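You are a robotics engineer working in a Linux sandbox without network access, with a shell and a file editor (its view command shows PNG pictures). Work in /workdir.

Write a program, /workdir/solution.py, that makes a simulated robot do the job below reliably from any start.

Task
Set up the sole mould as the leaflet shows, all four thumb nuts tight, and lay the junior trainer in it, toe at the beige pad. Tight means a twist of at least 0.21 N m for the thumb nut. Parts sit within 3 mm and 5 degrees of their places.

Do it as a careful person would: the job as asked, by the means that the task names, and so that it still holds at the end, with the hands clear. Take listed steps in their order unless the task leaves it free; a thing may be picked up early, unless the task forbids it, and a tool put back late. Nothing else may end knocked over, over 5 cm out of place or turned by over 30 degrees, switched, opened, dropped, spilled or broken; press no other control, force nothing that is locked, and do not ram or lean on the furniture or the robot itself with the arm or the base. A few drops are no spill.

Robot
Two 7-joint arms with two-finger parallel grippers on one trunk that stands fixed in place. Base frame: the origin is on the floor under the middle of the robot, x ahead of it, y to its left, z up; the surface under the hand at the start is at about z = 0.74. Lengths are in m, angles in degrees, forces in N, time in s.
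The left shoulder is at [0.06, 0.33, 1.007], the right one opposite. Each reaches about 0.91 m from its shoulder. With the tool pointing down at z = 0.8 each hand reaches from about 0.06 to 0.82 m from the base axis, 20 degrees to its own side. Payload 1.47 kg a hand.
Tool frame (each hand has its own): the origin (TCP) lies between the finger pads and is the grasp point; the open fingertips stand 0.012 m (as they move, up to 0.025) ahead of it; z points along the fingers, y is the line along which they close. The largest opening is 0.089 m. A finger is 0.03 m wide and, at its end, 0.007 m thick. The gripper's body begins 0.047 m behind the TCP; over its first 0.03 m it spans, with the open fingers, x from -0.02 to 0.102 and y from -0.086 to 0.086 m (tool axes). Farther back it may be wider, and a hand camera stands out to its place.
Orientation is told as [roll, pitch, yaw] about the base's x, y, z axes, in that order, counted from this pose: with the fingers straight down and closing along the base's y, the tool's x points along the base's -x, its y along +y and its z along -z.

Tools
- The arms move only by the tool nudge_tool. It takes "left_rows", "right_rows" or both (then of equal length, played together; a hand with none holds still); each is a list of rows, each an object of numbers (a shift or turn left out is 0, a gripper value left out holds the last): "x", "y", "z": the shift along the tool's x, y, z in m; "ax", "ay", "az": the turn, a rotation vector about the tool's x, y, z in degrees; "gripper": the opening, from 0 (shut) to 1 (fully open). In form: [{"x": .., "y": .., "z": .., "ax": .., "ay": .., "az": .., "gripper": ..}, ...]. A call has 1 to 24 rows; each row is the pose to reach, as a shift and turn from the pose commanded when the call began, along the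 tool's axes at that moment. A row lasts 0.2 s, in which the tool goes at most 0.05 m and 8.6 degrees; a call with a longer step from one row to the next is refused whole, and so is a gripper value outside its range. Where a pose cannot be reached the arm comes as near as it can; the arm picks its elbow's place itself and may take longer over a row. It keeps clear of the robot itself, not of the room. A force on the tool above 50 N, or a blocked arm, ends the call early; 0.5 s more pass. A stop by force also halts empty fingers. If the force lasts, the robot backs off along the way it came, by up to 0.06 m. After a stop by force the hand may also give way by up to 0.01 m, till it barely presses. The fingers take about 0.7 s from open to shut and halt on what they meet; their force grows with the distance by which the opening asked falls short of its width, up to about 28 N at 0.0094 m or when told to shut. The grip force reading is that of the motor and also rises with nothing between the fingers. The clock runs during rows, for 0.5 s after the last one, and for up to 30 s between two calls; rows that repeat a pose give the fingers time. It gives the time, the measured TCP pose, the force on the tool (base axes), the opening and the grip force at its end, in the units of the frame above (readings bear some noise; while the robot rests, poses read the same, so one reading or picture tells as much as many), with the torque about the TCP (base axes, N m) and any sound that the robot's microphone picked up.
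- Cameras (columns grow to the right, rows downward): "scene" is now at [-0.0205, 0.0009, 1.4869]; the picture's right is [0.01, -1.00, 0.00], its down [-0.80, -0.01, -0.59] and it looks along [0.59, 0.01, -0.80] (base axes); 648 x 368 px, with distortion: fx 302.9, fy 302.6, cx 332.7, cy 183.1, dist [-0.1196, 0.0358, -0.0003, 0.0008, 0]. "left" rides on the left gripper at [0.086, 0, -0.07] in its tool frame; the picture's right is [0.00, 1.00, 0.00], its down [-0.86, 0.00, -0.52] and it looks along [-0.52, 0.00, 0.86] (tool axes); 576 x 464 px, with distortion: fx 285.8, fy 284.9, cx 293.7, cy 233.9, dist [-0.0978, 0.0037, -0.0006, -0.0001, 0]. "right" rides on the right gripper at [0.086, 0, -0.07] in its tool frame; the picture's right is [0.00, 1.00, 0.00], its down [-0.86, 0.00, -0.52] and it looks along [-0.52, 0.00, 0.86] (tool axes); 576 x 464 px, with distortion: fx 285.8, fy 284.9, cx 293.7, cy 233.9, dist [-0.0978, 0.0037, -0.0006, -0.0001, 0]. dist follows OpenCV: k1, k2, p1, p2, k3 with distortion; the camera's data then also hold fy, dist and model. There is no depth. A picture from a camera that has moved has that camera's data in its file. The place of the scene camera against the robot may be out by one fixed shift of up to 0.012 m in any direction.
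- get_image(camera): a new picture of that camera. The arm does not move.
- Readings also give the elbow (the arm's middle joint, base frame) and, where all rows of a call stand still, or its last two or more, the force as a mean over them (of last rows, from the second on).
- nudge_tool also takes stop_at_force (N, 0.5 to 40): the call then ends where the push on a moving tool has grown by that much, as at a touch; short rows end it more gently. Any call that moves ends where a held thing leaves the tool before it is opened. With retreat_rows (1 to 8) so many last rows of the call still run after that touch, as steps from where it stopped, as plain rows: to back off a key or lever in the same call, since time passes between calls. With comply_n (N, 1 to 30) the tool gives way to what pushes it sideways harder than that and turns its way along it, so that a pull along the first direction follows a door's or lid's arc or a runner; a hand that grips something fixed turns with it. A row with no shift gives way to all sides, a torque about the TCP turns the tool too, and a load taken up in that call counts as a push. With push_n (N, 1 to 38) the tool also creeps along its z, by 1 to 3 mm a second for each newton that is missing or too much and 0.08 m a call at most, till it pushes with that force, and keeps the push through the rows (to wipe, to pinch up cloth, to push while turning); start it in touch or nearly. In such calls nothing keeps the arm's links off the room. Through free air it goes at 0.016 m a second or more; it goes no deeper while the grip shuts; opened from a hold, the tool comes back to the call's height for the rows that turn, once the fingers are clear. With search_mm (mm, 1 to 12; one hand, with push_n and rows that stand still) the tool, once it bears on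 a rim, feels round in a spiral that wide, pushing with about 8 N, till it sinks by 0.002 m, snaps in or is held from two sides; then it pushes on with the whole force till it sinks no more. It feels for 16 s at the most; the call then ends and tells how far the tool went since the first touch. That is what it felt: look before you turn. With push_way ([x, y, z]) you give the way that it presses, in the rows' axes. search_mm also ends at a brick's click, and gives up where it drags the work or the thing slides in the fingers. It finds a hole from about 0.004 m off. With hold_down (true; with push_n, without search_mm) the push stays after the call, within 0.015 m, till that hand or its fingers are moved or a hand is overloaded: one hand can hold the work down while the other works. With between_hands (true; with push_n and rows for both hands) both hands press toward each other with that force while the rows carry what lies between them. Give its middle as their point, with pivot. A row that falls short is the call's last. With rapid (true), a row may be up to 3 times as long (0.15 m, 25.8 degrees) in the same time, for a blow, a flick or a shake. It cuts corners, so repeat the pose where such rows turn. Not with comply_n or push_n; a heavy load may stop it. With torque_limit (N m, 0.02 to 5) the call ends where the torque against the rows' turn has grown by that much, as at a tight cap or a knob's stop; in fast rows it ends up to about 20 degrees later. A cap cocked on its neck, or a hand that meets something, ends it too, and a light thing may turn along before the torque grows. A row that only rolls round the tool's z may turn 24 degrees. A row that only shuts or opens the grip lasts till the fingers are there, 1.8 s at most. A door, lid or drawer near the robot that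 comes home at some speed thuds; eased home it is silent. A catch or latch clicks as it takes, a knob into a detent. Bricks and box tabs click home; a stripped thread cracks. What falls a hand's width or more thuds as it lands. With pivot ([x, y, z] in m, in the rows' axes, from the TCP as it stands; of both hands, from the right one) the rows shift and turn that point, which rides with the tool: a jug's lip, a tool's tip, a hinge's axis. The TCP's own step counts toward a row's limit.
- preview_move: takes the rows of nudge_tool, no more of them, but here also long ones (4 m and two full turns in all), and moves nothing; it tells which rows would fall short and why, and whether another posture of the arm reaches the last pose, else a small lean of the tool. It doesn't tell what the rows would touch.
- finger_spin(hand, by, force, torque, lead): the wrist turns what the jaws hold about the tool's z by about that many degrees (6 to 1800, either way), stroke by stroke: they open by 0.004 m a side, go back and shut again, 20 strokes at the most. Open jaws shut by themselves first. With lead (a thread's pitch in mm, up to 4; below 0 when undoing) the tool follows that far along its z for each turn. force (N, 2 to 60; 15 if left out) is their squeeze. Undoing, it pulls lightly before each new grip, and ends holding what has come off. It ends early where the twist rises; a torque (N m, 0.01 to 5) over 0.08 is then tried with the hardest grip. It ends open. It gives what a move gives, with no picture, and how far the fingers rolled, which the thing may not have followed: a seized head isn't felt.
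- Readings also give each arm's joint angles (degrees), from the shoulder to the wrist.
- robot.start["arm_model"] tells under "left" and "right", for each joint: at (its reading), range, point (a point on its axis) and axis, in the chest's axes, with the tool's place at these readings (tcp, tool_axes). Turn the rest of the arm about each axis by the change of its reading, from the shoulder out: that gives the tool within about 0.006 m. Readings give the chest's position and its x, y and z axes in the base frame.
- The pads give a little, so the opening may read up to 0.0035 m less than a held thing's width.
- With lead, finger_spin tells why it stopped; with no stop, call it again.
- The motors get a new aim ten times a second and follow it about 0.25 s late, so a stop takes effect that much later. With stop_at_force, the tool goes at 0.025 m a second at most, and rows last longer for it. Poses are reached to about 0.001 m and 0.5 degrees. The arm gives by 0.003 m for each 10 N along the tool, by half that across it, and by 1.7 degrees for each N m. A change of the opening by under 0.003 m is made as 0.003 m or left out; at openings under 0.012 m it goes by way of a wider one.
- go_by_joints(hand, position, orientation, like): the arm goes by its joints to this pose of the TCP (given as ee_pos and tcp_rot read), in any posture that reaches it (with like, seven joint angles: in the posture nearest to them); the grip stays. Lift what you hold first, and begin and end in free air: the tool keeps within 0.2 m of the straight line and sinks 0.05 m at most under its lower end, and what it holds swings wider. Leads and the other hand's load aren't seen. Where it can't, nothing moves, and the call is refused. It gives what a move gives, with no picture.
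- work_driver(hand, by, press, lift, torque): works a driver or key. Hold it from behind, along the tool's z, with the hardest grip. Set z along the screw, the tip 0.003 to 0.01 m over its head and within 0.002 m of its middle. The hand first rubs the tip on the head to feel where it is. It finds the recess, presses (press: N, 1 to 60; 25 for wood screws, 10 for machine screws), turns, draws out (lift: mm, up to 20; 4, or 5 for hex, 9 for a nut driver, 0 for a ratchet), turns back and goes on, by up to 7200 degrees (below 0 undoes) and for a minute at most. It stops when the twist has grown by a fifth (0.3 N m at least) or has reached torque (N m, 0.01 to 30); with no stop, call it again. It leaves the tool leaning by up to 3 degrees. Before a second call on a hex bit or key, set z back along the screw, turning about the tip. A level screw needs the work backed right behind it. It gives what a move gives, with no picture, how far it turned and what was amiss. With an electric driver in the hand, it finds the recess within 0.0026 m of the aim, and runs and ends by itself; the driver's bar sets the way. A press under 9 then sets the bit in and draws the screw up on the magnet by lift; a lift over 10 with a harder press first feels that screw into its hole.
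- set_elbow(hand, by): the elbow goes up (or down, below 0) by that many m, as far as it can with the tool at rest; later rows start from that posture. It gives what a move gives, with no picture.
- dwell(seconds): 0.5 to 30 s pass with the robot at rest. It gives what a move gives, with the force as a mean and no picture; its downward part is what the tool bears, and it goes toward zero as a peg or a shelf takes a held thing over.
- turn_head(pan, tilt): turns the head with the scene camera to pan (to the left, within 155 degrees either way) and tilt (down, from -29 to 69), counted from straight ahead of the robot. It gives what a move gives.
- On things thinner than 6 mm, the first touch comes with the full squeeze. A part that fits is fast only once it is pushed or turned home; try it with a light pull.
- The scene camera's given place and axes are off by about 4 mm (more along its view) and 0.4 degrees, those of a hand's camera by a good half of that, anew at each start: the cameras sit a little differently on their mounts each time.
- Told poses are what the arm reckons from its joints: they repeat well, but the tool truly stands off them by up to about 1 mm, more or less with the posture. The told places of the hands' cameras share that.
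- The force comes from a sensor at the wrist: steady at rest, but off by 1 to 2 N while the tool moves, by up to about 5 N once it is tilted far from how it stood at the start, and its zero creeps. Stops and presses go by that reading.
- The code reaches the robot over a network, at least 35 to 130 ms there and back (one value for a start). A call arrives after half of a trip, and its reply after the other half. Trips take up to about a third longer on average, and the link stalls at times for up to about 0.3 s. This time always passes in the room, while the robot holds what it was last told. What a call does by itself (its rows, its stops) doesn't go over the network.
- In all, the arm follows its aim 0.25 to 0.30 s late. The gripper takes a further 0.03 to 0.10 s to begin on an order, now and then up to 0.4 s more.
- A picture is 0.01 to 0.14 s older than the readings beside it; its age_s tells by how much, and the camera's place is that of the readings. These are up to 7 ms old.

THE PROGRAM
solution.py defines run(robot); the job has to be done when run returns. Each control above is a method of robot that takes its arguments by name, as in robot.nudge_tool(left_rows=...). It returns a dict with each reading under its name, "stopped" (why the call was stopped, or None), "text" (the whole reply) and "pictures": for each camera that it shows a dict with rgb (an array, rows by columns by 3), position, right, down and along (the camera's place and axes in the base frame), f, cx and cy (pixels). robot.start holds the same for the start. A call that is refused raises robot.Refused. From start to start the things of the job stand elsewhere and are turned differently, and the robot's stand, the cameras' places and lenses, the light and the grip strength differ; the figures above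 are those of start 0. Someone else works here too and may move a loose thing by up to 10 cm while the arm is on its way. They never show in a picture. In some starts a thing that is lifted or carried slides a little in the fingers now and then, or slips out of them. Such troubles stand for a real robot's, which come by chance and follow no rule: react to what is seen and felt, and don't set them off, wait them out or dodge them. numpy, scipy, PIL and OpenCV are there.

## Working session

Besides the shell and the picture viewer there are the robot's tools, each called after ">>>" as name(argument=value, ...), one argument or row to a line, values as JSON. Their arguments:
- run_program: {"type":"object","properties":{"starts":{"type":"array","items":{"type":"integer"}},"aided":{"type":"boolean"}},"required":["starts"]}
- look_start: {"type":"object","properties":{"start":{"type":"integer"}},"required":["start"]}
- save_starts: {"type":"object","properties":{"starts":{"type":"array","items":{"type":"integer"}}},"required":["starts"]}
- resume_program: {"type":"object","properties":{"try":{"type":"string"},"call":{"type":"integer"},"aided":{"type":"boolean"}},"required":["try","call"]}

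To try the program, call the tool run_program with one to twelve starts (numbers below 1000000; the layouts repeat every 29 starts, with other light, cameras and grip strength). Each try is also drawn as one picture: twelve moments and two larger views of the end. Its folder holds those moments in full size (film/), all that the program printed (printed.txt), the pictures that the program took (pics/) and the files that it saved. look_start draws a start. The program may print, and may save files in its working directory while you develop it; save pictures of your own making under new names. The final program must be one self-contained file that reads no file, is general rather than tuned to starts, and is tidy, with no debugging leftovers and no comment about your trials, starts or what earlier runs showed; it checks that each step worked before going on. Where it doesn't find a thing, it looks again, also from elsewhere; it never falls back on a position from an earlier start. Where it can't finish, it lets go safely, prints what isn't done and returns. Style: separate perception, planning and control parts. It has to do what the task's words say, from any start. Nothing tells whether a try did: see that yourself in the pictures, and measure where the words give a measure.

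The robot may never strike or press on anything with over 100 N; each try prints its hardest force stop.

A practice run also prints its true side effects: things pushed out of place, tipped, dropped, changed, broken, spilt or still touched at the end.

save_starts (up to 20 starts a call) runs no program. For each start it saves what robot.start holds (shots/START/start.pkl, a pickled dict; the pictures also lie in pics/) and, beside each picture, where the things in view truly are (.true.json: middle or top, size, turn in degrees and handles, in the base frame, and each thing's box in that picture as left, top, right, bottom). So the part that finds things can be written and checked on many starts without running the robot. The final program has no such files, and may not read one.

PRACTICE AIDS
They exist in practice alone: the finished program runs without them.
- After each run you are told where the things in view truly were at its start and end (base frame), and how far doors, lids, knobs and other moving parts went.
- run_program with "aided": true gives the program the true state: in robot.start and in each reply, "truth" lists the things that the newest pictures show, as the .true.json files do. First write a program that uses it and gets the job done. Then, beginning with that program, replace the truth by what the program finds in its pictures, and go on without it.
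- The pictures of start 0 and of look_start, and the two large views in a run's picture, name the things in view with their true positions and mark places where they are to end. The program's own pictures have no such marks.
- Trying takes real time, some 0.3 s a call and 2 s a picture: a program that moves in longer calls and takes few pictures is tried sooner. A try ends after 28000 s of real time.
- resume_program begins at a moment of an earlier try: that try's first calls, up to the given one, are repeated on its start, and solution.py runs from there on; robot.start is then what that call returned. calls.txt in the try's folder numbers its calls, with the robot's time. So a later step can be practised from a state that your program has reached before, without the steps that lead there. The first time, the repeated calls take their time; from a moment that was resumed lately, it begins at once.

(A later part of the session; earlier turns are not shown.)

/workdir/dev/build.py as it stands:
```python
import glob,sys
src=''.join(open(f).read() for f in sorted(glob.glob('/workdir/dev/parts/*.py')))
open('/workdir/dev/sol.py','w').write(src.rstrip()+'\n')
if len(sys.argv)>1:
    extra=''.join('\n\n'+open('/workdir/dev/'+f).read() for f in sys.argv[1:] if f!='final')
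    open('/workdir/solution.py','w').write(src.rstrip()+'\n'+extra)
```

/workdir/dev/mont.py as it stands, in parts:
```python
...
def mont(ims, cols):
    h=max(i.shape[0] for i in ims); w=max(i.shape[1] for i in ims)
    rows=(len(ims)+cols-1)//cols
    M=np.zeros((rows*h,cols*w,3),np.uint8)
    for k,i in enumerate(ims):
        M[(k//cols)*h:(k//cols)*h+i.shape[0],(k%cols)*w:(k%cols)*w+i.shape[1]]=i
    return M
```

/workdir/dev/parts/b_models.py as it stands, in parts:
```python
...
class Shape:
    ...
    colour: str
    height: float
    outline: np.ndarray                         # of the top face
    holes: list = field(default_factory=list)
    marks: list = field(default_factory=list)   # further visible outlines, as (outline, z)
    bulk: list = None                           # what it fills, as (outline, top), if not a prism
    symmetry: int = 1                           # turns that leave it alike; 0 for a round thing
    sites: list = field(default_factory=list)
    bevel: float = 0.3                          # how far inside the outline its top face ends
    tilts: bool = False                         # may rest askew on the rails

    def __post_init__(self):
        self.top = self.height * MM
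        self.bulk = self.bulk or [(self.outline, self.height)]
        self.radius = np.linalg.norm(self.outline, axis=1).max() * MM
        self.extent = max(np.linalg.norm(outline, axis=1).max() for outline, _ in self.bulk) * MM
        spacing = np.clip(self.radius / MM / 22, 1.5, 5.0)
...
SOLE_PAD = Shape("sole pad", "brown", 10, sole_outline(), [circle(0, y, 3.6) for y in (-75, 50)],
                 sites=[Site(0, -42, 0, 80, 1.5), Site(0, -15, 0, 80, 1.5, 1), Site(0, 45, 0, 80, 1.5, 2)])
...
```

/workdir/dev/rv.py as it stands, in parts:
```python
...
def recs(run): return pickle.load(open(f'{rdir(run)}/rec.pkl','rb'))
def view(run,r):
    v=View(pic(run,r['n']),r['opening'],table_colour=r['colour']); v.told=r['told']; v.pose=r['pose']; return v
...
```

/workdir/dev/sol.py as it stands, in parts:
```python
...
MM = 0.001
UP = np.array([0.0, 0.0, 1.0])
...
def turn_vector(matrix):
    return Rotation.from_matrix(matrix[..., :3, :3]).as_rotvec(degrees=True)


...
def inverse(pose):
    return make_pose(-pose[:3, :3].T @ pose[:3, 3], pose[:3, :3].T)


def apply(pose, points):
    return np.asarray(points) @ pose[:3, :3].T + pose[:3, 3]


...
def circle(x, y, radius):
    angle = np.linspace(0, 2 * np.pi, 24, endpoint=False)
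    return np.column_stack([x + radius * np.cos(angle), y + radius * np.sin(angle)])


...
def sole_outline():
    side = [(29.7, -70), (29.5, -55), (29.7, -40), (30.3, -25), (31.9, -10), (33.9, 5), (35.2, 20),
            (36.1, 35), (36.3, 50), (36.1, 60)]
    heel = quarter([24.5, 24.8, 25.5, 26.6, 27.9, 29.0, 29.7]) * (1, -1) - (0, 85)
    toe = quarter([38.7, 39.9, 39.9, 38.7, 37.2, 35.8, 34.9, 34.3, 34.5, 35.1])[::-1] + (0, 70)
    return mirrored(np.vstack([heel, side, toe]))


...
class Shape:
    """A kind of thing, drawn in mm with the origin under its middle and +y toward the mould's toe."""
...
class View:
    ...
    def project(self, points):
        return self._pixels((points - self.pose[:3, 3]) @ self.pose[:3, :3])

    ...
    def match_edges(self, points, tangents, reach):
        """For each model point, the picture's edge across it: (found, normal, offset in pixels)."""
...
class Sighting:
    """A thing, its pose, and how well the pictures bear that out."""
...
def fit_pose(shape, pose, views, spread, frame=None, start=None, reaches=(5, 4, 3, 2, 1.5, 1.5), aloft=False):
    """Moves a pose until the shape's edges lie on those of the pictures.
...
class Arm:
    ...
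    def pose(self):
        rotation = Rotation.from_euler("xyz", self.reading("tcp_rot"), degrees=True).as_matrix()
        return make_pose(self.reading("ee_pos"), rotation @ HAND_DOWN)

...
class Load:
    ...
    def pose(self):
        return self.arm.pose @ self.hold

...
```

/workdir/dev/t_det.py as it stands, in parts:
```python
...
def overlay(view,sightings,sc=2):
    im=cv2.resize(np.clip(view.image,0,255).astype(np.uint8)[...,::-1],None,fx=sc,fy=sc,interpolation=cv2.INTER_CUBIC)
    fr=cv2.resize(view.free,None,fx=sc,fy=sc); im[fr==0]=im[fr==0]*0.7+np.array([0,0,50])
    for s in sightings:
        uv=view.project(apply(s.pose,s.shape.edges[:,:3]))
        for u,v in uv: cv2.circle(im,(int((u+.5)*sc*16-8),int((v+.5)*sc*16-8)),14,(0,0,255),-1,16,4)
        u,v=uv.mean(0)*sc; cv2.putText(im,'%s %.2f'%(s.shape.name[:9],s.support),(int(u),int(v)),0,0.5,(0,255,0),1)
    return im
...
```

>>> run_program(
  starts=[0,1,5,13],
  aided=true,
)

```text
start 0: the program ran to its end; ended at 801 s after 849 calls; force stops 0; side effects: none; picture: runs/009_start0/film.png
truly, at the start (base frame, m): brown sole pad middle [0.495, -0.24, 0.745], turned -90.0 degrees; wall block middle [0.766, 0.233, 0.752], turned 3.0 degrees; wall block middle [0.767, 0.29, 0.752], turned -146.0 degrees; wall block middle [0.889, 0.321, 0.752], turned -23.0 degrees; wall block middle [0.502, 0.534, 0.752], turned -100.0 degrees; wall block middle [0.351, 0.391, 0.752], turned -170.0 degrees; wall block middle [0.833, 0.401, 0.752], turned -77.0 degrees; slotted cover middle [0.759, -0.054, 0.744], turned 175.0 degrees; slotted cover middle [0.623, -0.115, 0.744], turned -102.0 degrees; yellow side pad middle [0.419, -0.109, 0.765], turned -99.0 degrees; yellow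 side pad middle [0.433, -0.17, 0.765], turned -87.0 degrees; grey heel pad middle [0.397, 0.288, 0.761], turned 179.0 degrees; beige toe pad middle [0.599, 0.27, 0.761], turned -138.0 degrees; heel clamp plate middle [0.441, 0.424, 0.755], turned -92.0 degrees; toe clamp plate middle [0.637, 0.567, 0.743], turned -27.0 degrees; junior trainer middle [0.575, -0.391, 0.791], turned -59.0 degrees
truly, at the end (base frame, m): brown sole pad middle [0.556, 0.06, 0.763], turned -90.0 degrees; wall block middle [0.766, 0.233, 0.752], turned 3.0 degrees; wall block middle [0.767, 0.29, 0.752], turned -146.0 degrees; wall block middle [0.889, 0.321, 0.752], turned -23.0 degrees; wall block middle [0.504, 0.211, 0.752], turned -90.0 degrees; wall block middle [0.351, 0.391, 0.752], turned -170.0 degrees; wall block middle [0.833, 0.401, 0.752], turned -77.0 degrees; slotted cover middle [0.759, -0.054, 0.744], turned 175.0 degrees; slotted cover middle [0.623, -0.115, 0.744], turned -102.0 degrees; yellow side pad middle [0.419, -0.109, 0.765], turned -99.0 degrees; yellow side pad middle [0.433, -0.17, 0.765], turned -87.0 degrees; grey heel pad middle [0.397, 0.288, 0.761], turned 179.0 degrees; beige toe pad middle [0.599, 0.27, 0.761], turned -138.0 degrees; heel clamp plate middle [0.441, 0.424, 0.755], turned -92.0 degrees; toe clamp plate middle [0.637, 0.567, 0.743], turned -27.0 degrees; junior trainer middle [0.575, -0.391, 0.791], turned -59.0 degrees
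Stopped: a wall block could not be put in.
Not done: wall block not in place, slotted cover not in place, yellow side pad not in place, beige toe pad not in place, grey heel pad not in place, toe clamp plate not in place, heel clamp plate not in place, thumb nut not in place, junior trainer not in place, thumb nut not tight.
t=801 calls 849 cpu 41 [(77, 'wall block is not down in its seat'), (144, 'wall block does not go in'), (168, 'wall block is not down in its seat'), (231, 'wall block does not go in'), (255, 'wall block is not down in its seat'), (274, 'wall block is not down in its seat'), (319, 'wall block is not down in its seat'), (376, 'wall block is not down in its seat')]

start 1: the program ran to its end; ended at 707 s after 676 calls; force stops 0; side effects: none; picture: runs/009_start1/film.png
truly, at the start (base frame, m): brown sole pad middle [0.483, -0.291, 0.745], turned -93.0 degrees; wall block middle [0.692, 0.318, 0.752], turned 67.0 degrees; wall block middle [0.756, -0.091, 0.752], turned -32.0 degrees; wall block middle [0.743, 0.188, 0.752], turned 126.0 degrees; wall block middle [0.661, 0.481, 0.752], turned 2.0 degrees; wall block middle [0.794, 0.362, 0.752], turned 157.0 degrees; wall block middle [0.674, 0.403, 0.752], turned 47.0 degrees; slotted cover middle [0.631, -0.137, 0.744], turned -91.0 degrees; slotted cover middle [0.655, -0.198, 0.744], turned 89.0 degrees; yellow side pad middle [0.419, -0.143, 0.765], turned -79.0 degrees; yellow side pad middle [0.467, -0.21, 0.765], turned -91.0 degrees; grey heel pad middle [0.443, 0.217, 0.761], turned 93.0 degrees; beige toe pad middle [0.589, 0.211, 0.761], turned -107.0 degrees; heel clamp plate middle [0.395, 0.423, 0.754], turned 83.0 degrees; toe clamp plate middle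 [0.56, 0.43, 0.753], turned -17.0 degrees; junior trainer middle [0.471, -0.427, 0.791], turned -77.0 degrees
truly, at the end (base frame, m): brown sole pad middle [0.555, 0.01, 0.763], turned -90.0 degrees; wall block middle [0.692, 0.318, 0.752], turned 67.0 degrees; wall block middle [0.756, -0.091, 0.752], turned -32.0 degrees; wall block middle [0.554, -0.072, 0.77], turned 90.0 degrees; wall block middle [0.555, 0.091, 0.77], turned -89.0 degrees; wall block middle [0.794, 0.362, 0.752], turned 157.0 degrees; wall block middle [0.674, 0.403, 0.752], turned 47.0 degrees; slotted cover middle [0.631, -0.137, 0.744], turned -91.0 degrees; slotted cover middle [0.655, -0.198, 0.744], turned 89.0 degrees; yellow side pad middle [0.419, -0.143, 0.765], turned -79.0 degrees; yellow side pad middle [0.467, -0.21, 0.765], turned -91.0 degrees; grey heel pad middle [0.443, 0.217, 0.761], turned 93.0 degrees; beige toe pad middle [0.589, 0.211, 0.761], turned -107.0 degrees; heel clamp plate middle [0.395, 0.423, 0.754], turned 83.0 degrees; toe clamp plate middle [0.56, 0.43, 0.753], turned -17.0 degrees; junior trainer middle [0.471, -0.427, 0.791], turned -77.0 degrees
Stopped: a wall block could not be put in.
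Not done: wall block not in place, slotted cover not in place, yellow side pad not in place, beige toe pad not in place, grey heel pad not in place, toe clamp plate not in place, heel clamp plate not in place, thumb nut not in place, junior trainer not in place, thumb nut not tight.
t=707 calls 676 cpu 95 [(85, 'wall block is not down in its seat'), (111, 'wall block is not down in its seat'), (137, 'wall block is not down in its seat'), (158, 'wall block is not down in its seat'), (187, 'wall block is not down in its seat'), (223, 'wall block is not down in its seat'), (248, 'wall block is not down in its seat'), (280, 'wall block is not down in its seat')]

start 5: the program ran to its end; ended at 2042 s after 1354 calls; force stops 35, the hardest at 62 N; side effects: none; picture: runs/009_start5/film.png
truly, at the start (base frame, m): brown sole pad middle [0.519, -0.376, 0.745], turned -91.0 degrees; wall block middle [0.71, 0.083, 0.752], turned 91.0 degrees; wall block middle [0.825, 0.301, 0.752], turned -152.0 degrees; wall block middle [0.622, 0.426, 0.752], turned 66.0 degrees; wall block middle [0.736, 0.457, 0.752], turned -159.0 degrees; wall block middle [0.73, 0.249, 0.752], turned 118.0 degrees; wall block middle [0.698, 0.317, 0.752], turned -80.0 degrees; slotted cover middle [0.62, -0.238, 0.744], turned -96.0 degrees; slotted cover middle [0.64, -0.301, 0.744], turned -89.0 degrees; yellow side pad middle [0.422, -0.262, 0.765], turned -93.0 degrees; yellow side pad middle [0.442, -0.304, 0.765], turned -90.0 degrees; grey heel pad middle [0.426, 0.131, 0.761], turned -29.0 degrees; beige toe pad middle [0.589, 0.113, 0.761], turned -72.0 degrees; heel clamp plate middle [0.424, 0.365, 0.751], turned 134.0 degrees; toe clamp plate middle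 [0.577, 0.3, 0.755], turned -87.0 degrees; junior trainer middle [0.598, -0.555, 0.791], turned -45.0 degrees
truly, at the end (base frame, m): brown sole pad middle [0.556, -0.09, 0.763], turned -90.0 degrees; wall block middle [0.518, 0.068, 0.752], turned 96.0 degrees; wall block middle [0.825, 0.301, 0.752], turned -152.0 degrees; wall block middle [0.622, 0.426, 0.752], turned 66.0 degrees; wall block middle [0.736, 0.457, 0.752], turned -159.0 degrees; wall block middle [0.559, -0.01, 0.794], turned 90.0 degrees; wall block middle [0.555, -0.01, 0.77], turned -90.0 degrees; slotted cover middle [0.62, -0.238, 0.744], turned -96.0 degrees; slotted cover middle [0.64, -0.301, 0.744], turned -89.0 degrees; yellow side pad middle [0.422, -0.262, 0.765], turned -93.0 degrees; yellow side pad middle [0.442, -0.304, 0.765], turned -90.0 degrees; grey heel pad middle [0.426, 0.131, 0.761], turned -29.0 degrees; beige toe pad middle [0.589, 0.113, 0.761], turned -72.0 degrees; heel clamp plate middle [0.424, 0.365, 0.751], turned 134.0 degrees; toe clamp plate middle [0.577, 0.3, 0.755], turned -87.0 degrees; junior trainer middle [0.598, -0.555, 0.791], turned -45.0 degrees
Stopped: a wall block could not be put in.
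Not done: wall block not in place, slotted cover not in place, yellow side pad not in place, beige toe pad not in place, grey heel pad not in place, toe clamp plate not in place, heel clamp plate not in place, thumb nut not in place, junior trainer not in place, thumb nut not tight.
t=2042 calls 1354 cpu 216 [(78, 'wall block is not down in its seat'), (80, 'wall block has been moved'), (236, 'wall block does not go in'), (306, 'right arm did not get through (None)'), (307, 'right arm did not get through (None)'), (378, 'left arm did not get through (None)'), (447, 'left arm did not get through (None)'), (519, 'left arm did not get through (None)')]

start 13: the program ran to its end; ended at 993 s after 1050 calls; force stops 0; side effects: none; picture: runs/009_start13/film.png
truly, at the start (base frame, m): brown sole pad middle [0.527, -0.249, 0.745], turned -90.0 degrees; wall block middle [0.78, 0.284, 0.752], turned 81.0 degrees; wall block middle [0.726, 0.305, 0.752], turned 84.0 degrees; wall block middle [0.518, 0.543, 0.752], turned -145.0 degrees; wall block middle [0.744, 0.212, 0.752], turned 123.0 degrees; wall block middle [0.767, 0.443, 0.752], turned -78.0 degrees; wall block middle [0.731, 0.502, 0.752], turned -76.0 degrees; slotted cover middle [0.671, -0.094, 0.744], turned -89.0 degrees; slotted cover middle [0.675, -0.159, 0.744], turned -88.0 degrees; yellow side pad middle [0.47, -0.083, 0.765], turned -100.0 degrees; yellow side pad middle [0.48, -0.149, 0.765], turned -85.0 degrees; grey heel pad middle [0.483, 0.246, 0.761], turned -89.0 degrees; beige toe pad middle [0.614, 0.267, 0.761], turned -89.0 degrees; heel clamp plate middle [0.467, 0.427, 0.755], turned -91.0 degrees; toe clamp plate middle [0.856, 0.54, 0.743], turned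 -170.0 degrees; junior trainer middle [0.577, -0.422, 0.791], turned 27.0 degrees
truly, at the end (base frame, m): brown sole pad middle [0.605, 0.06, 0.763], turned -90.0 degrees; wall block middle [0.78, 0.284, 0.752], turned 81.0 degrees; wall block middle [0.565, 0.264, 0.752], turned 90.0 degrees; wall block middle [0.518, 0.543, 0.752], turned -145.0 degrees; wall block middle [0.557, -0.072, 0.752], turned 90.0 degrees; wall block middle [0.767, 0.443, 0.752], turned -78.0 degrees; wall block middle [0.717, 0.217, 0.752], turned -90.0 degrees; slotted cover middle [0.671, -0.094, 0.744], turned -89.0 degrees; slotted cover middle [0.675, -0.159, 0.744], turned -88.0 degrees; yellow side pad middle [0.47, -0.083, 0.765], turned -100.0 degrees; yellow side pad middle [0.48, -0.149, 0.765], turned -85.0 degrees; grey heel pad middle [0.483, 0.246, 0.761], turned -89.0 degrees; beige toe pad middle [0.614, 0.267, 0.761], turned -89.0 degrees; heel clamp plate middle [0.467, 0.427, 0.755], turned -91.0 degrees; toe clamp plate middle [0.856, 0.54, 0.743], turned -170.0 degrees; junior trainer middle [0.577, -0.422, 0.791], turned 27.0 degrees
Stopped: a wall block could not be put in.
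Not done: wall block not in place, slotted cover not in place, yellow side pad not in place, beige toe pad not in place, grey heel pad not in place, toe clamp plate not in place, heel clamp plate not in place, thumb nut not in place, junior trainer not in place, thumb nut not tight.
t=993 calls 1050 cpu 51 [(109, 'wall block is not down in its seat'), (164, 'wall block is not down in its seat'), (229, 'wall block does not go in'), (257, 'wall block is not down in its seat'), (318, 'wall block is not down in its seat'), (381, 'wall block does not go in'), (435, 'wall block is not down in its seat'), (496, 'wall block does not go in')]
```

```bash
cd /workdir; grep -v '    \. ' runs/009_start1/log.txt | cut -c1-170 | head -44
```

```text
[0 0s] cpus 2
[20 44s] calib 7 [-0.8   0.97  0.44] [ 0.21 -0.02  0.12] [555.25  10.14 741.22] yaw -89.8 tilt 0.0 0.81 4.6s
[38 78s] calib 7 [-1.9   0.47 -3.92] [-0.15 -0.21  0.08] [554.95   9.79 740.8 ] yaw -90.0 tilt 0.1 0.85 2.7s
[38 78s]   take_in 19 missing {'junior trainer': 1} 18.9s
[38 78s] PLAN sole pad left site 0 lean 8 cost 0.7 open +15 [ 484.15 -290.65  740.29] yaw -93.1 tilt 0.1 -> [555.24  10.14 757.22] yaw -89.8 tilt 0.0  0.1s
[42 110s]   check sole pad d [-0.22  0.37  0.93] [ 0.01 -0.14  0.06] sup 0.90 vs truth [0.93 0.71 1.22] -0.0 tilt 0  0.0s
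[44 112s]   check sole pad d [ 0.82  0.19 -0.05] [-0.    0.    0.01] sup 0.76 vs truth [1.75 0.91 1.17] 0.0 tilt 0  0.0s
[49 120s]   held sole pad sup 0.78 shown 0.65 d(tool) [-0.93  0.25  2.61] [-0.1  -1.16  0.18] vs truth [ 0.62  0.18 -1.4 ] -0.2 tilt 0 0.8s
[51 124s]   held sole pad sup 0.84 shown 0.66 d(tool) [-2.85  0.05  0.84] [ 0.01  0.39 -0.25] vs truth [-2.22  0.43 -1.71] 0.3 tilt 1 0.8s
[53 127s]   held sole pad sup 0.84 shown 0.66 d(tool) [0.63 0.17 0.1 ] [ 0.   -0.02 -0.02] vs truth [-2.12  0.91 -1.88] 0.3 tilt 1 0.8s
[55 129s]   held sole pad sup 0.82 shown 0.66 d(tool) [-0.06 -0.11 -0.08] [0.   0.01 0.02] vs truth [-1.87  0.12 -2.15] 0.3 tilt 1 0.8s
[58 133s]   lower from [-0.1  -0.02 16.63] [-0.   -0.01  0.05] to 6.0 of 10.0 [-0.05  0.28  6.  ] [-0.   -0.11  0.05]
[60 134s]   held sole pad sup 0.85 shown 0.66 d(tool) [-0.43 -0.28  0.16] [ 0.05 -0.66 -0.01] vs truth [-2.09  0.19 -2.33] 0.3 tilt 0 0.8s
[65 141s]   lower from [-0.4   0.06 16.46] [0.04 0.86 0.07] to 5.4 of 10.0 [-0.5   0.13  5.4 ] [0.04 0.66 0.17]
[68 144s]   near sole pad sup 0.88 shown 0.86 d [ 0.2  -0.26 -3.03] [-0.23 -1.19 -0.17] vs truth [-0.11  0.03  1.58] 0.2 tilt 0 0.1s
[68 144s] PLAN wall block left site 0 lean 0 cost 0.1 open +15 [745.53 187.97 740.04] yaw 127.1 tilt 0.1 -> [555.57 -70.86 757.21] yaw 90.2 tilt 0.0  0.1s
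[70 147s]   check wall block d [-1.8  -0.46  1.22] [ 0.06  0.03 -0.36] sup 0.88 vs truth [ 0.74 -0.48  1.26] 0.8 tilt 0  0.0s
[72 149s]   check wall block d [-0.29 -0.05  0.03] [-0.01  0.01  0.72] sup 0.78 vs truth [ 0.45 -0.53  1.28] 1.5 tilt 0  0.0s
[77 154s]   held wall block sup 0.88 shown 0.46 d(tool) [0.54 0.48 0.04] [ 0.   -0.03  0.18] vs truth [0.18 0.42 1.44] 0.3 tilt 0 0.7s
[79 158s]   held wall block sup 0.91 shown 0.46 d(tool) [ 0.1   0.13 -0.02] [ 0.   -0.05 -0.05] vs truth [0.34 0.9  1.36] 0.2 tilt 1 0.0s
[81 159s]   held wall block sup 1.00 shown 0.46 d(tool) [-0.51  0.01 -0.02] [-0.   -0.04 -0.01] vs truth [0.21 0.49 0.98] 0.4 tilt 0 0.0s
[82 161s]   lower from [-0.38  0.37 16.77] [0.09 0.19 0.12] to 1.0 of 10.0 [-0.12 -0.63  0.97] [0.09 0.09 0.12]
[85 163s]   near wall block sup 0.91 shown 1.00 d [ 2.34 -0.1   4.87] [-0.72 -0.71  0.26] vs truth [2.65 0.54 5.05] 0.6 tilt 0 0.0s
[85 163s] MISHAP the wall block is not down in its seat
[85 163s] PLAN wall block left site 0 lean 0 cost 0.0 open +15 [557.79 -71.59 763.05] yaw 90.6 tilt 0.9 -> [555.57 -70.86 757.21] yaw -89.8 tilt 0.0  0.1s
[87 165s]   check wall block d [0.84 0.44 2.16] [ 0.95 -0.91  0.01] sup 0.88 vs truth [3.3  0.79 7.21] 0.6 tilt 0  0.1s
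[89 168s]   check wall block d [-0.91  0.02 -3.  ] [0.   1.   0.06] sup 0.90 vs truth [2.6  0.8  4.21] 0.7 tilt 0  0.1s
[94 174s]   held wall block sup 0.84 shown 0.45 d(tool) [0.85 0.3  0.02] [-0.    0.01  0.11] vs truth [3.7  0.57 4.5 ] 0.1 tilt 1 0.8s
[96 176s]   held wall block sup 0.84 shown 0.45 d(tool) [0.09 0.19 0.  ] [-0.    0.01  0.05] vs truth [3.27 0.7  3.98] 0.0 tilt 1 0.7s
[98 178s]   held wall block sup 0.88 shown 0.46 d(tool) [-0.46 -0.02 -0.02] [-0.   -0.04  0.05] vs truth [2.97 0.82 3.71] -0.0 tilt 1 0.8s
[100 180s]   held wall block sup 0.83 shown 0.46 d(tool) [-0.08  0.09 -0.03] [ 0.   -0.04  0.09] vs truth [3.11 0.63 4.23] 0.4 tilt 1 0.7s
[101 182s]   lower from [-0.45 -0.54 17.02] [-0.17  0.03  0.13] to 13.3 of 10.0 [-0.35 -0.54 13.32] [-0.17  0.03  0.13]
[103 182s]   held wall block sup 0.84 shown 0.46 d(tool) [ 0.02  0.01 -0.02] [-0.   -0.03  0.17] vs truth [3.33 0.03 4.05] 0.2 tilt 1 0.7s
[105 184s]   held wall block sup 0.88 shown 0.46 d(tool) [ 0.13  0.03 -0.  ] [-0.   -0.02  0.16] vs truth [3.07 0.16 4.15] 0.0 tilt 1 0.6s
[108 189s]   lower from [ 0.49  0.11 16.94] [ 0.42  0.08 -0.2 ] to 4.9 of 10.0 [ 2.29 -0.51  4.95] [ 0.23 -0.22 -0.2 ]
[111 191s]   near wall block sup 0.83 shown 1.00 d [0.36 0.24 1.77] [ 0.26 -1.07  0.37] vs truth [3.93 0.76 5.93] 0.4 tilt 0 0.1s
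[111 191s] MISHAP the wall block is not down in its seat
[111 191s] PLAN wall block left site 0 lean 0 cost 0.0 open +15 [558.21 -71.14 763.93] yaw 90.4 tilt 1.4 -> [555.57 -70.86 757.21] yaw -89.8 tilt 0.0  0.1s
[113 193s]   check wall block d [-0.24 -0.27  1.05] [-0.54  0.13  0.21] sup 0.88 vs truth [3.72 0.6  6.97] 0.6 tilt 0  0.1s
[115 195s]   check wall block d [-0.86 -0.06 -2.83] [-0.07  0.51 -0.14] sup 0.90 vs truth [2.97 0.56 4.15] 0.5 tilt 0  0.1s
[120 200s]   held wall block sup 0.88 shown 0.46 d(tool) [0.84 0.15 0.04] [ 0.01  0.03 -0.25] vs truth [3.6  0.41 4.21] 0.7 tilt 0 0.0s
[122 202s]   held wall block sup 0.84 shown 0.46 d(tool) [-0.45  0.26  0.02] [ 0.    0.03 -0.15] vs truth [3.27 0.08 3.99] 0.4 tilt 1 0.8s
[124 204s]   held wall block sup 0.83 shown 0.47 d(tool) [0.21 0.04 0.02] [-0.    0.02 -0.12] vs truth [3.32 0.24 4.17] 1.0 tilt 1 0.0s
[125 206s]   lower from [ 0.81  0.1  16.96] [-0.02 -0.21 -0.23] to 11.2 of 10.0 [ 2.34  0.37 11.17] [-0.22 -0.71 -0.03]
```

```bash
cd /workdir/dev; sed -i 's/    bevel: float = 0.3 /    bevel: float = 0.0 /' parts/b_models.py; python3 build.py; cat > t9.py <<'EOF'
from rv import *
def resid(shape,P,v,reach=6):
    E=shape.edges; pts=apply(P,E[:,:3]); f,n,o=v.match_edges(pts,E[:,3:]@P[:3,:3].T,reach)
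    N=np.cross(E[:,3:],UP)@P[:3,:3].T; sl=((v.project(pts+N*1e-5)-v.project(pts))*n).sum(1)/1e-5*MM
    return np.where(f,o/np.where(np.abs(sl)>1e-6,sl,1),np.nan)
if __name__=='__main__':
  ims=[]
  for run in ('009_start0','009_start13'):
    R=[r for r in recs(run) if r['shape']=='sole pad']; ck=[r for r in R if r['kind']=='check']; H=[r for r in R if r['kind']=='held']
    for r,P in [(ck[0],ck[0]['got']),(ck[1],ck[1]['got']),(H[0],H[0]['expected'])]:
        v=view(run,r); d=resid(SOLE_PAD,P,v); t=[x for x in r['truth'] if 'sole' in x['name']][0]
        print(r['n'],r['kind'],apply(P,UP*.005)*1000,t['centre'],t['tilt'],t['foot_top_z'],'range',apply(inverse(P),v.pose[:3,3])*1000)
        print('   ',' '.join('%.0f:%+.1f'%(SOLE_PAD.edges[i,1]*1000,d[i]) for i in range(0,SOLE_PAD.rim_count,3) if np.isfinite(d[i])))
        ims.append(overlay(v,[Sighting(SOLE_PAD,P)],1))
  cv2.imwrite('/workdir/tmp/a.png',mont(ims,3))
EOF
python3 t9.py
```

```text
41 check [ 495.   -238.8   746.46] [0.495, -0.24, 0.745] 0 [0.74, 0.75] range [  0.8   45.64 206.12]
    -109:-0.4 -105:-0.6 -95:-0.4 -80:+0.1 -65:+0.1 -50:-0.1 -35:-0.2 -20:-0.3 -6:-0.1 9:-0.0 24:-0.2 39:-0.1 54:-0.0 69:-0.1 69:-0.2 54:-0.0 39:-0.0 24:+0.0 9:-0.0 -6:-0.2 -20:-0.4 -35:-0.1 -50:-0.1 -65:-0.2 -80:+0.1 -95:-0.4 -105:-0.4 -109:-0.3
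43 check [ 495.02 -239.23  746.41] [0.495, -0.24, 0.745] 0 [0.74, 0.75] range [ -0.86  45.26 147.54]
    -109:-0.4 -105:-0.7 -95:-0.4 -80:-0.1 -65:-0.3 -50:-0.1 -35:-0.4 -20:-0.4 -6:-0.1 9:-0.2 24:-0.1 39:-0.1 54:-0.2 69:-0.4 69:-0.3 54:-0.2 39:-0.2 24:-0.0 9:-0.2 -6:-0.3 -20:-0.3 -35:-0.3 -50:-0.2 -65:-0.3 -80:+0.1 -95:-0.4 -105:-0.6 -109:-0.4
48 held [ 495.06 -238.53  785.77] [0.495, -0.24, 0.784] 0 [0.778, 0.789] range [-0.23 44.45 91.54]
    -109:-1.8 -105:-1.9 -95:-1.7 -80:-1.0 -6:-1.5 9:-1.5 24:-1.6 39:-1.6 54:-1.5 9:+0.2 -6:-2.2 -80:-1.8 -95:-2.5 -105:-2.4 -109:-1.8
42 check [ 527.22 -248.66  745.5 ] [0.527, -0.249, 0.745] 0 [0.74, 0.75] range [ -1.28  26.09 188.1 ]
    -109:-0.6 -105:-0.3 -95:-0.3 -80:-0.0 -65:-0.2 -50:-0.0 -35:-0.3 -20:-0.1 -6:-0.2 9:-0.0 24:-0.0 39:-0.0 54:+0.1 69:-0.2 69:-0.1 54:+0.0 39:+0.0 24:+0.1 9:-0.1 -6:-0.1 -20:-0.2 -35:-0.0 -50:-0.2 -65:-0.2 -80:+0.1 -95:-0.4 -105:-0.4 -109:-0.6
44 check [ 527.38 -248.65  745.47] [0.527, -0.249, 0.745] 0 [0.74, 0.75] range [ -1.83  34.69 127.79]
    -109:-0.4 -105:-0.4 -95:-0.3 -80:+0.1 -65:-0.4 -50:-0.3 -35:-0.3 -20:-0.3 -6:-0.1 9:-0.1 24:-0.0 39:-0.2 54:-0.0 69:-0.3 69:-0.3 54:-0.1 39:-0.2 24:-0.1 9:-0.2 -6:-0.2 -20:-0.3 -35:-0.3 -50:-0.3 -65:-0.3 -80:+0.0 -95:-0.4 -105:-0.4 -109:-0.4
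49 held [ 527.01 -249.11  785.94] [0.528, -0.248, 0.784] 0 [0.779, 0.79] range [ -2.39  34.2  111.97]
    -109:-2.7 -105:-3.0 -95:-3.1 -80:-2.3 54:-1.0 39:-1.0 24:-1.0 9:-1.0 -6:-1.1 -20:-1.1 -65:-0.9 -80:-0.7 -95:-1.9 -105:-2.6 -109:-2.6
```

View /workdir/tmp/a.png

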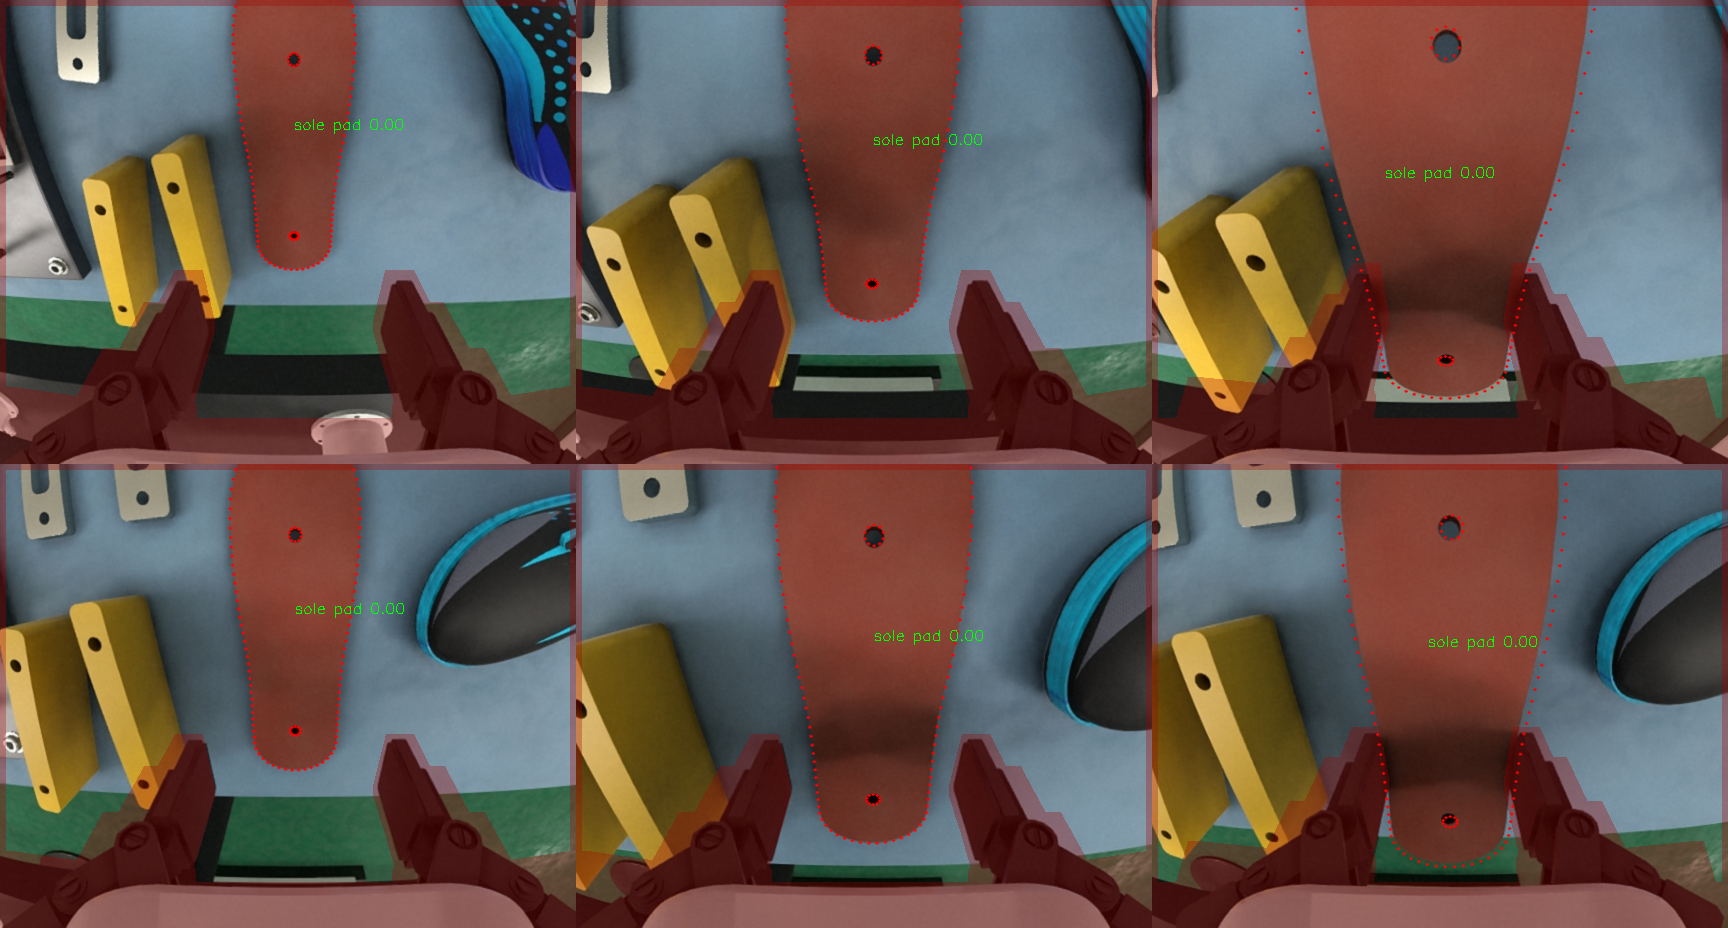

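```bash
cd /workdir/dev; for s in 0 13 1; do grep -E '^\[4[4-9] .* \. ' ../runs/009_start$s/log.txt | cut -c1-170; done; cat > t10.py <<'EOF'
from t9 import *
for run in ('009_start0','009_start13','009_start1','009_start5'):
    H=[r for r in recs(run) if r['shape']=='sole pad' and r['kind']=='held'][0]; v=view(run,H); best=[]
    for k in (1,.99,.98,.97,.96,.95,.94):
        sh=Shape('s','brown',10,sole_outline()*(k,1),[circle(0,y,3.6)*(k,1) for y in (-75,50)])
        f=fit_pose(sh,H['expected'],[v],(3,3,3,1,1,1),reaches=(7,6,5,4,3,2,1.5,1.5)); d=resid(sh,f.pose,v,2)
        print(run,k,'%.2f rms %.2f'%(f.support,np.sqrt(np.nanmean(d**2))),apply(inverse(H['expected']),f.place)*1000,turn_vector(inverse(H['expected'])@f.pose))
EOF
python3 t10.py
```

```text
[44 108s]    . nudge l 1  [ 452.9 -239.3  819.1] F [0.1, -0.2, 0.4] T [0.03, 0.0, 0.01] w 0.076 0.0 j [ 48  56  15  57 -14  68  61]  
[45 111s]    . nudge l 14 {'stop_at_force': 4.5} [ 452.9 -239.3  763.5] F [-0.1, 0.0, 0.4] T [0.0, -0.01, 0.01] w 0.076 0.0 j [ 48  60  14  60 -14  61  61]  
[46 113s]    . nudge l 1  [ 452.8 -239.6  763.9] F [-0.7, 0.8, 2.5] T [-0.09, -0.08, -0.01] w 0.0583 26.9 j [ 48  60  14  60 -14  61  62]  
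[47 114s]    . nudge l 4  [ 453.  -238.7  803. ] F [0.0, -0.3, -1.7] T [0.04, 0.07, 0.01] w 0.0583 27.0 j [ 47  57  14  59 -13  65  61]  
[49 119s]    . nudge l 14  [512.7  60.5 811.6] F [0.3, -0.7, -1.2] T [0.09, 0.09, 0.01] w 0.0583 26.9 j [ 20  23  11 115  -7  42  36]  
[45 113s]    . nudge l 1  [ 482.9 -249.1  781. ] F [0.1, 0.4, -0.2] T [-0.05, 0.01, 0.0] w 0.0762 0.0 j [ 52  61   8  56 -15  59  63]  
[46 115s]    . nudge l 5 {'stop_at_force': 4.5} [ 482.9 -248.2  764.8] F [0.0, -0.1, 0.4] T [0.02, 0.02, 0.01] w 0.0762 0.0 j [ 52  62   7  57 -15  58  63]  
[47 116s]    . nudge l 1  [ 482.9 -249.   765.4] F [-1.3, -0.7, 2.1] T [0.07, -0.05, -0.06] w 0.0582 27.6 j [ 52  62   7  55 -15  59  63]  
[48 118s]    . nudge l 4  [ 482.5 -248.8  805.2] F [0.0, 0.3, -1.5] T [-0.05, 0.07, -0.01] w 0.0582 27.4 j [ 52  59   7  55 -15  62  62]  
[45 113s]    . nudge l 1  [ 440.3 -287.8  821.4] F [-0.4, 0.3, -0.7] T [-0.03, -0.07, 0.0] w 0.0759 0.1 j [ 54  62  14  48 -20  68  64]  
[46 117s]    . nudge l 15 {'stop_at_force': 4.5} [ 441.1 -287.9  765.8] F [-0.2, 0.2, -0.6] T [-0.03, -0.04, 0.01] w 0.0759 0.1 j [ 55  66  12  50 -21  62  66]  
[47 119s]    . nudge l 1  [ 440.9 -287.9  766.2] F [-0.1, 0.1, 1.0] T [0.07, -0.08, -0.08] w 0.0585 26.3 j [ 55  66  12  50 -21  62  66]  
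[48 120s]    . nudge l 4  [ 440.5 -287.4  805.1] F [-0.2, 0.2, -2.4] T [-0.02, 0.01, 0.01] w 0.0585 26.9 j [ 55  63  13  49 -20  66  65]  
009_start0 1 0.74 rms 0.45 [ 0.34 -1.1  -4.04] [-1.22 -0.18 -0.03]
009_start0 0.99 0.72 rms 0.32 [ 0.39 -1.08 -3.39] [-0.91 -0.07  0.05]
009_start0 0.98 0.90 rms 0.22 [ 0.4  -0.98 -2.7 ] [-0.59  0.01  0.04]
009_start0 0.97 1.00 rms 0.13 [ 0.4  -0.75 -1.97] [-0.3   0.03  0.04]
009_start0 0.96 0.94 rms 0.12 [ 0.4  -0.55 -1.31] [-0.    0.05  0.06]
009_start0 0.95 0.92 rms 0.20 [ 0.37 -0.58 -0.69] [0.34 0.01 0.02]
009_start0 0.94 0.82 rms 0.32 [ 0.36 -0.62 -0.04] [ 0.68 -0.03  0.02]
009_start13 1 0.63 rms 0.46 [-0.55  0.2  -4.37] [-1.29  0.18  0.19]
009_start13 0.99 0.70 rms 0.35 [-0.62  0.12 -3.76] [-0.96  0.07  0.13]
009_start13 0.98 0.93 rms 0.23 [-0.7   0.06 -2.99] [-0.52 -0.16  0.04]
009_start13 0.97 0.96 rms 0.13 [-0.73  0.03 -2.17] [-0.08 -0.22 -0.  ]
009_start13 0.96 0.98 rms 0.13 [-0.74  0.23 -1.37] [ 0.27 -0.3   0.02]
009_start13 0.95 0.93 rms 0.22 [-0.77  0.1  -0.61] [ 0.69 -0.27  0.01]
009_start13 0.94 0.76 rms 0.35 [-0.78 -0.05  0.14] [ 1.11 -0.25  0.03]
009_start1 1 0.64 rms 0.48 [ 0.45 -0.66 -3.4 ] [-1.27  0.12  0.08]
009_start1 0.99 0.76 rms 0.36 [ 0.44 -0.77 -2.67] [-0.88  0.07  0.11]
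009_start1 0.98 0.89 rms 0.25 [ 0.41 -0.84 -1.97] [-0.47  0.1   0.1 ]
009_start1 0.97 1.00 rms 0.16 [ 0.38 -0.88 -1.24] [-0.04  0.13  0.08]
009_start1 0.96 0.96 rms 0.15 [ 0.37 -0.95 -0.51] [0.37 0.04 0.09]
009_start1 0.95 0.90 rms 0.25 [ 0.35 -1.08  0.25] [ 0.76 -0.02  0.08]
009_start1 0.94 0.77 rms 0.38 [ 0.31 -1.23  0.95] [ 1.15 -0.11  0.01]
009_start5 1 0.70 rms 0.45 [-0.17 -0.69 -3.  ] [-0.91 -0.2   0.09]
009_start5 0.99 0.75 rms 0.33 [-0.08 -0.7  -2.41] [-0.59 -0.02  0.2 ]
009_start5 0.98 0.93 rms 0.21 [-0.04 -0.69 -1.79] [-0.27  0.05  0.25]
009_start5 0.97 0.96 rms 0.12 [-0.01 -0.57 -1.13] [0.03 0.13 0.27]
009_start5 0.96 1.00 rms 0.11 [ 0.   -0.35 -0.47] [0.31 0.16 0.27]
009_start5 0.95 0.96 rms 0.21 [ 0.01 -0.42  0.16] [0.64 0.09 0.25]
009_start5 0.94 0.76 rms 0.35 [-0.02 -0.52  0.79] [0.97 0.   0.21]
```

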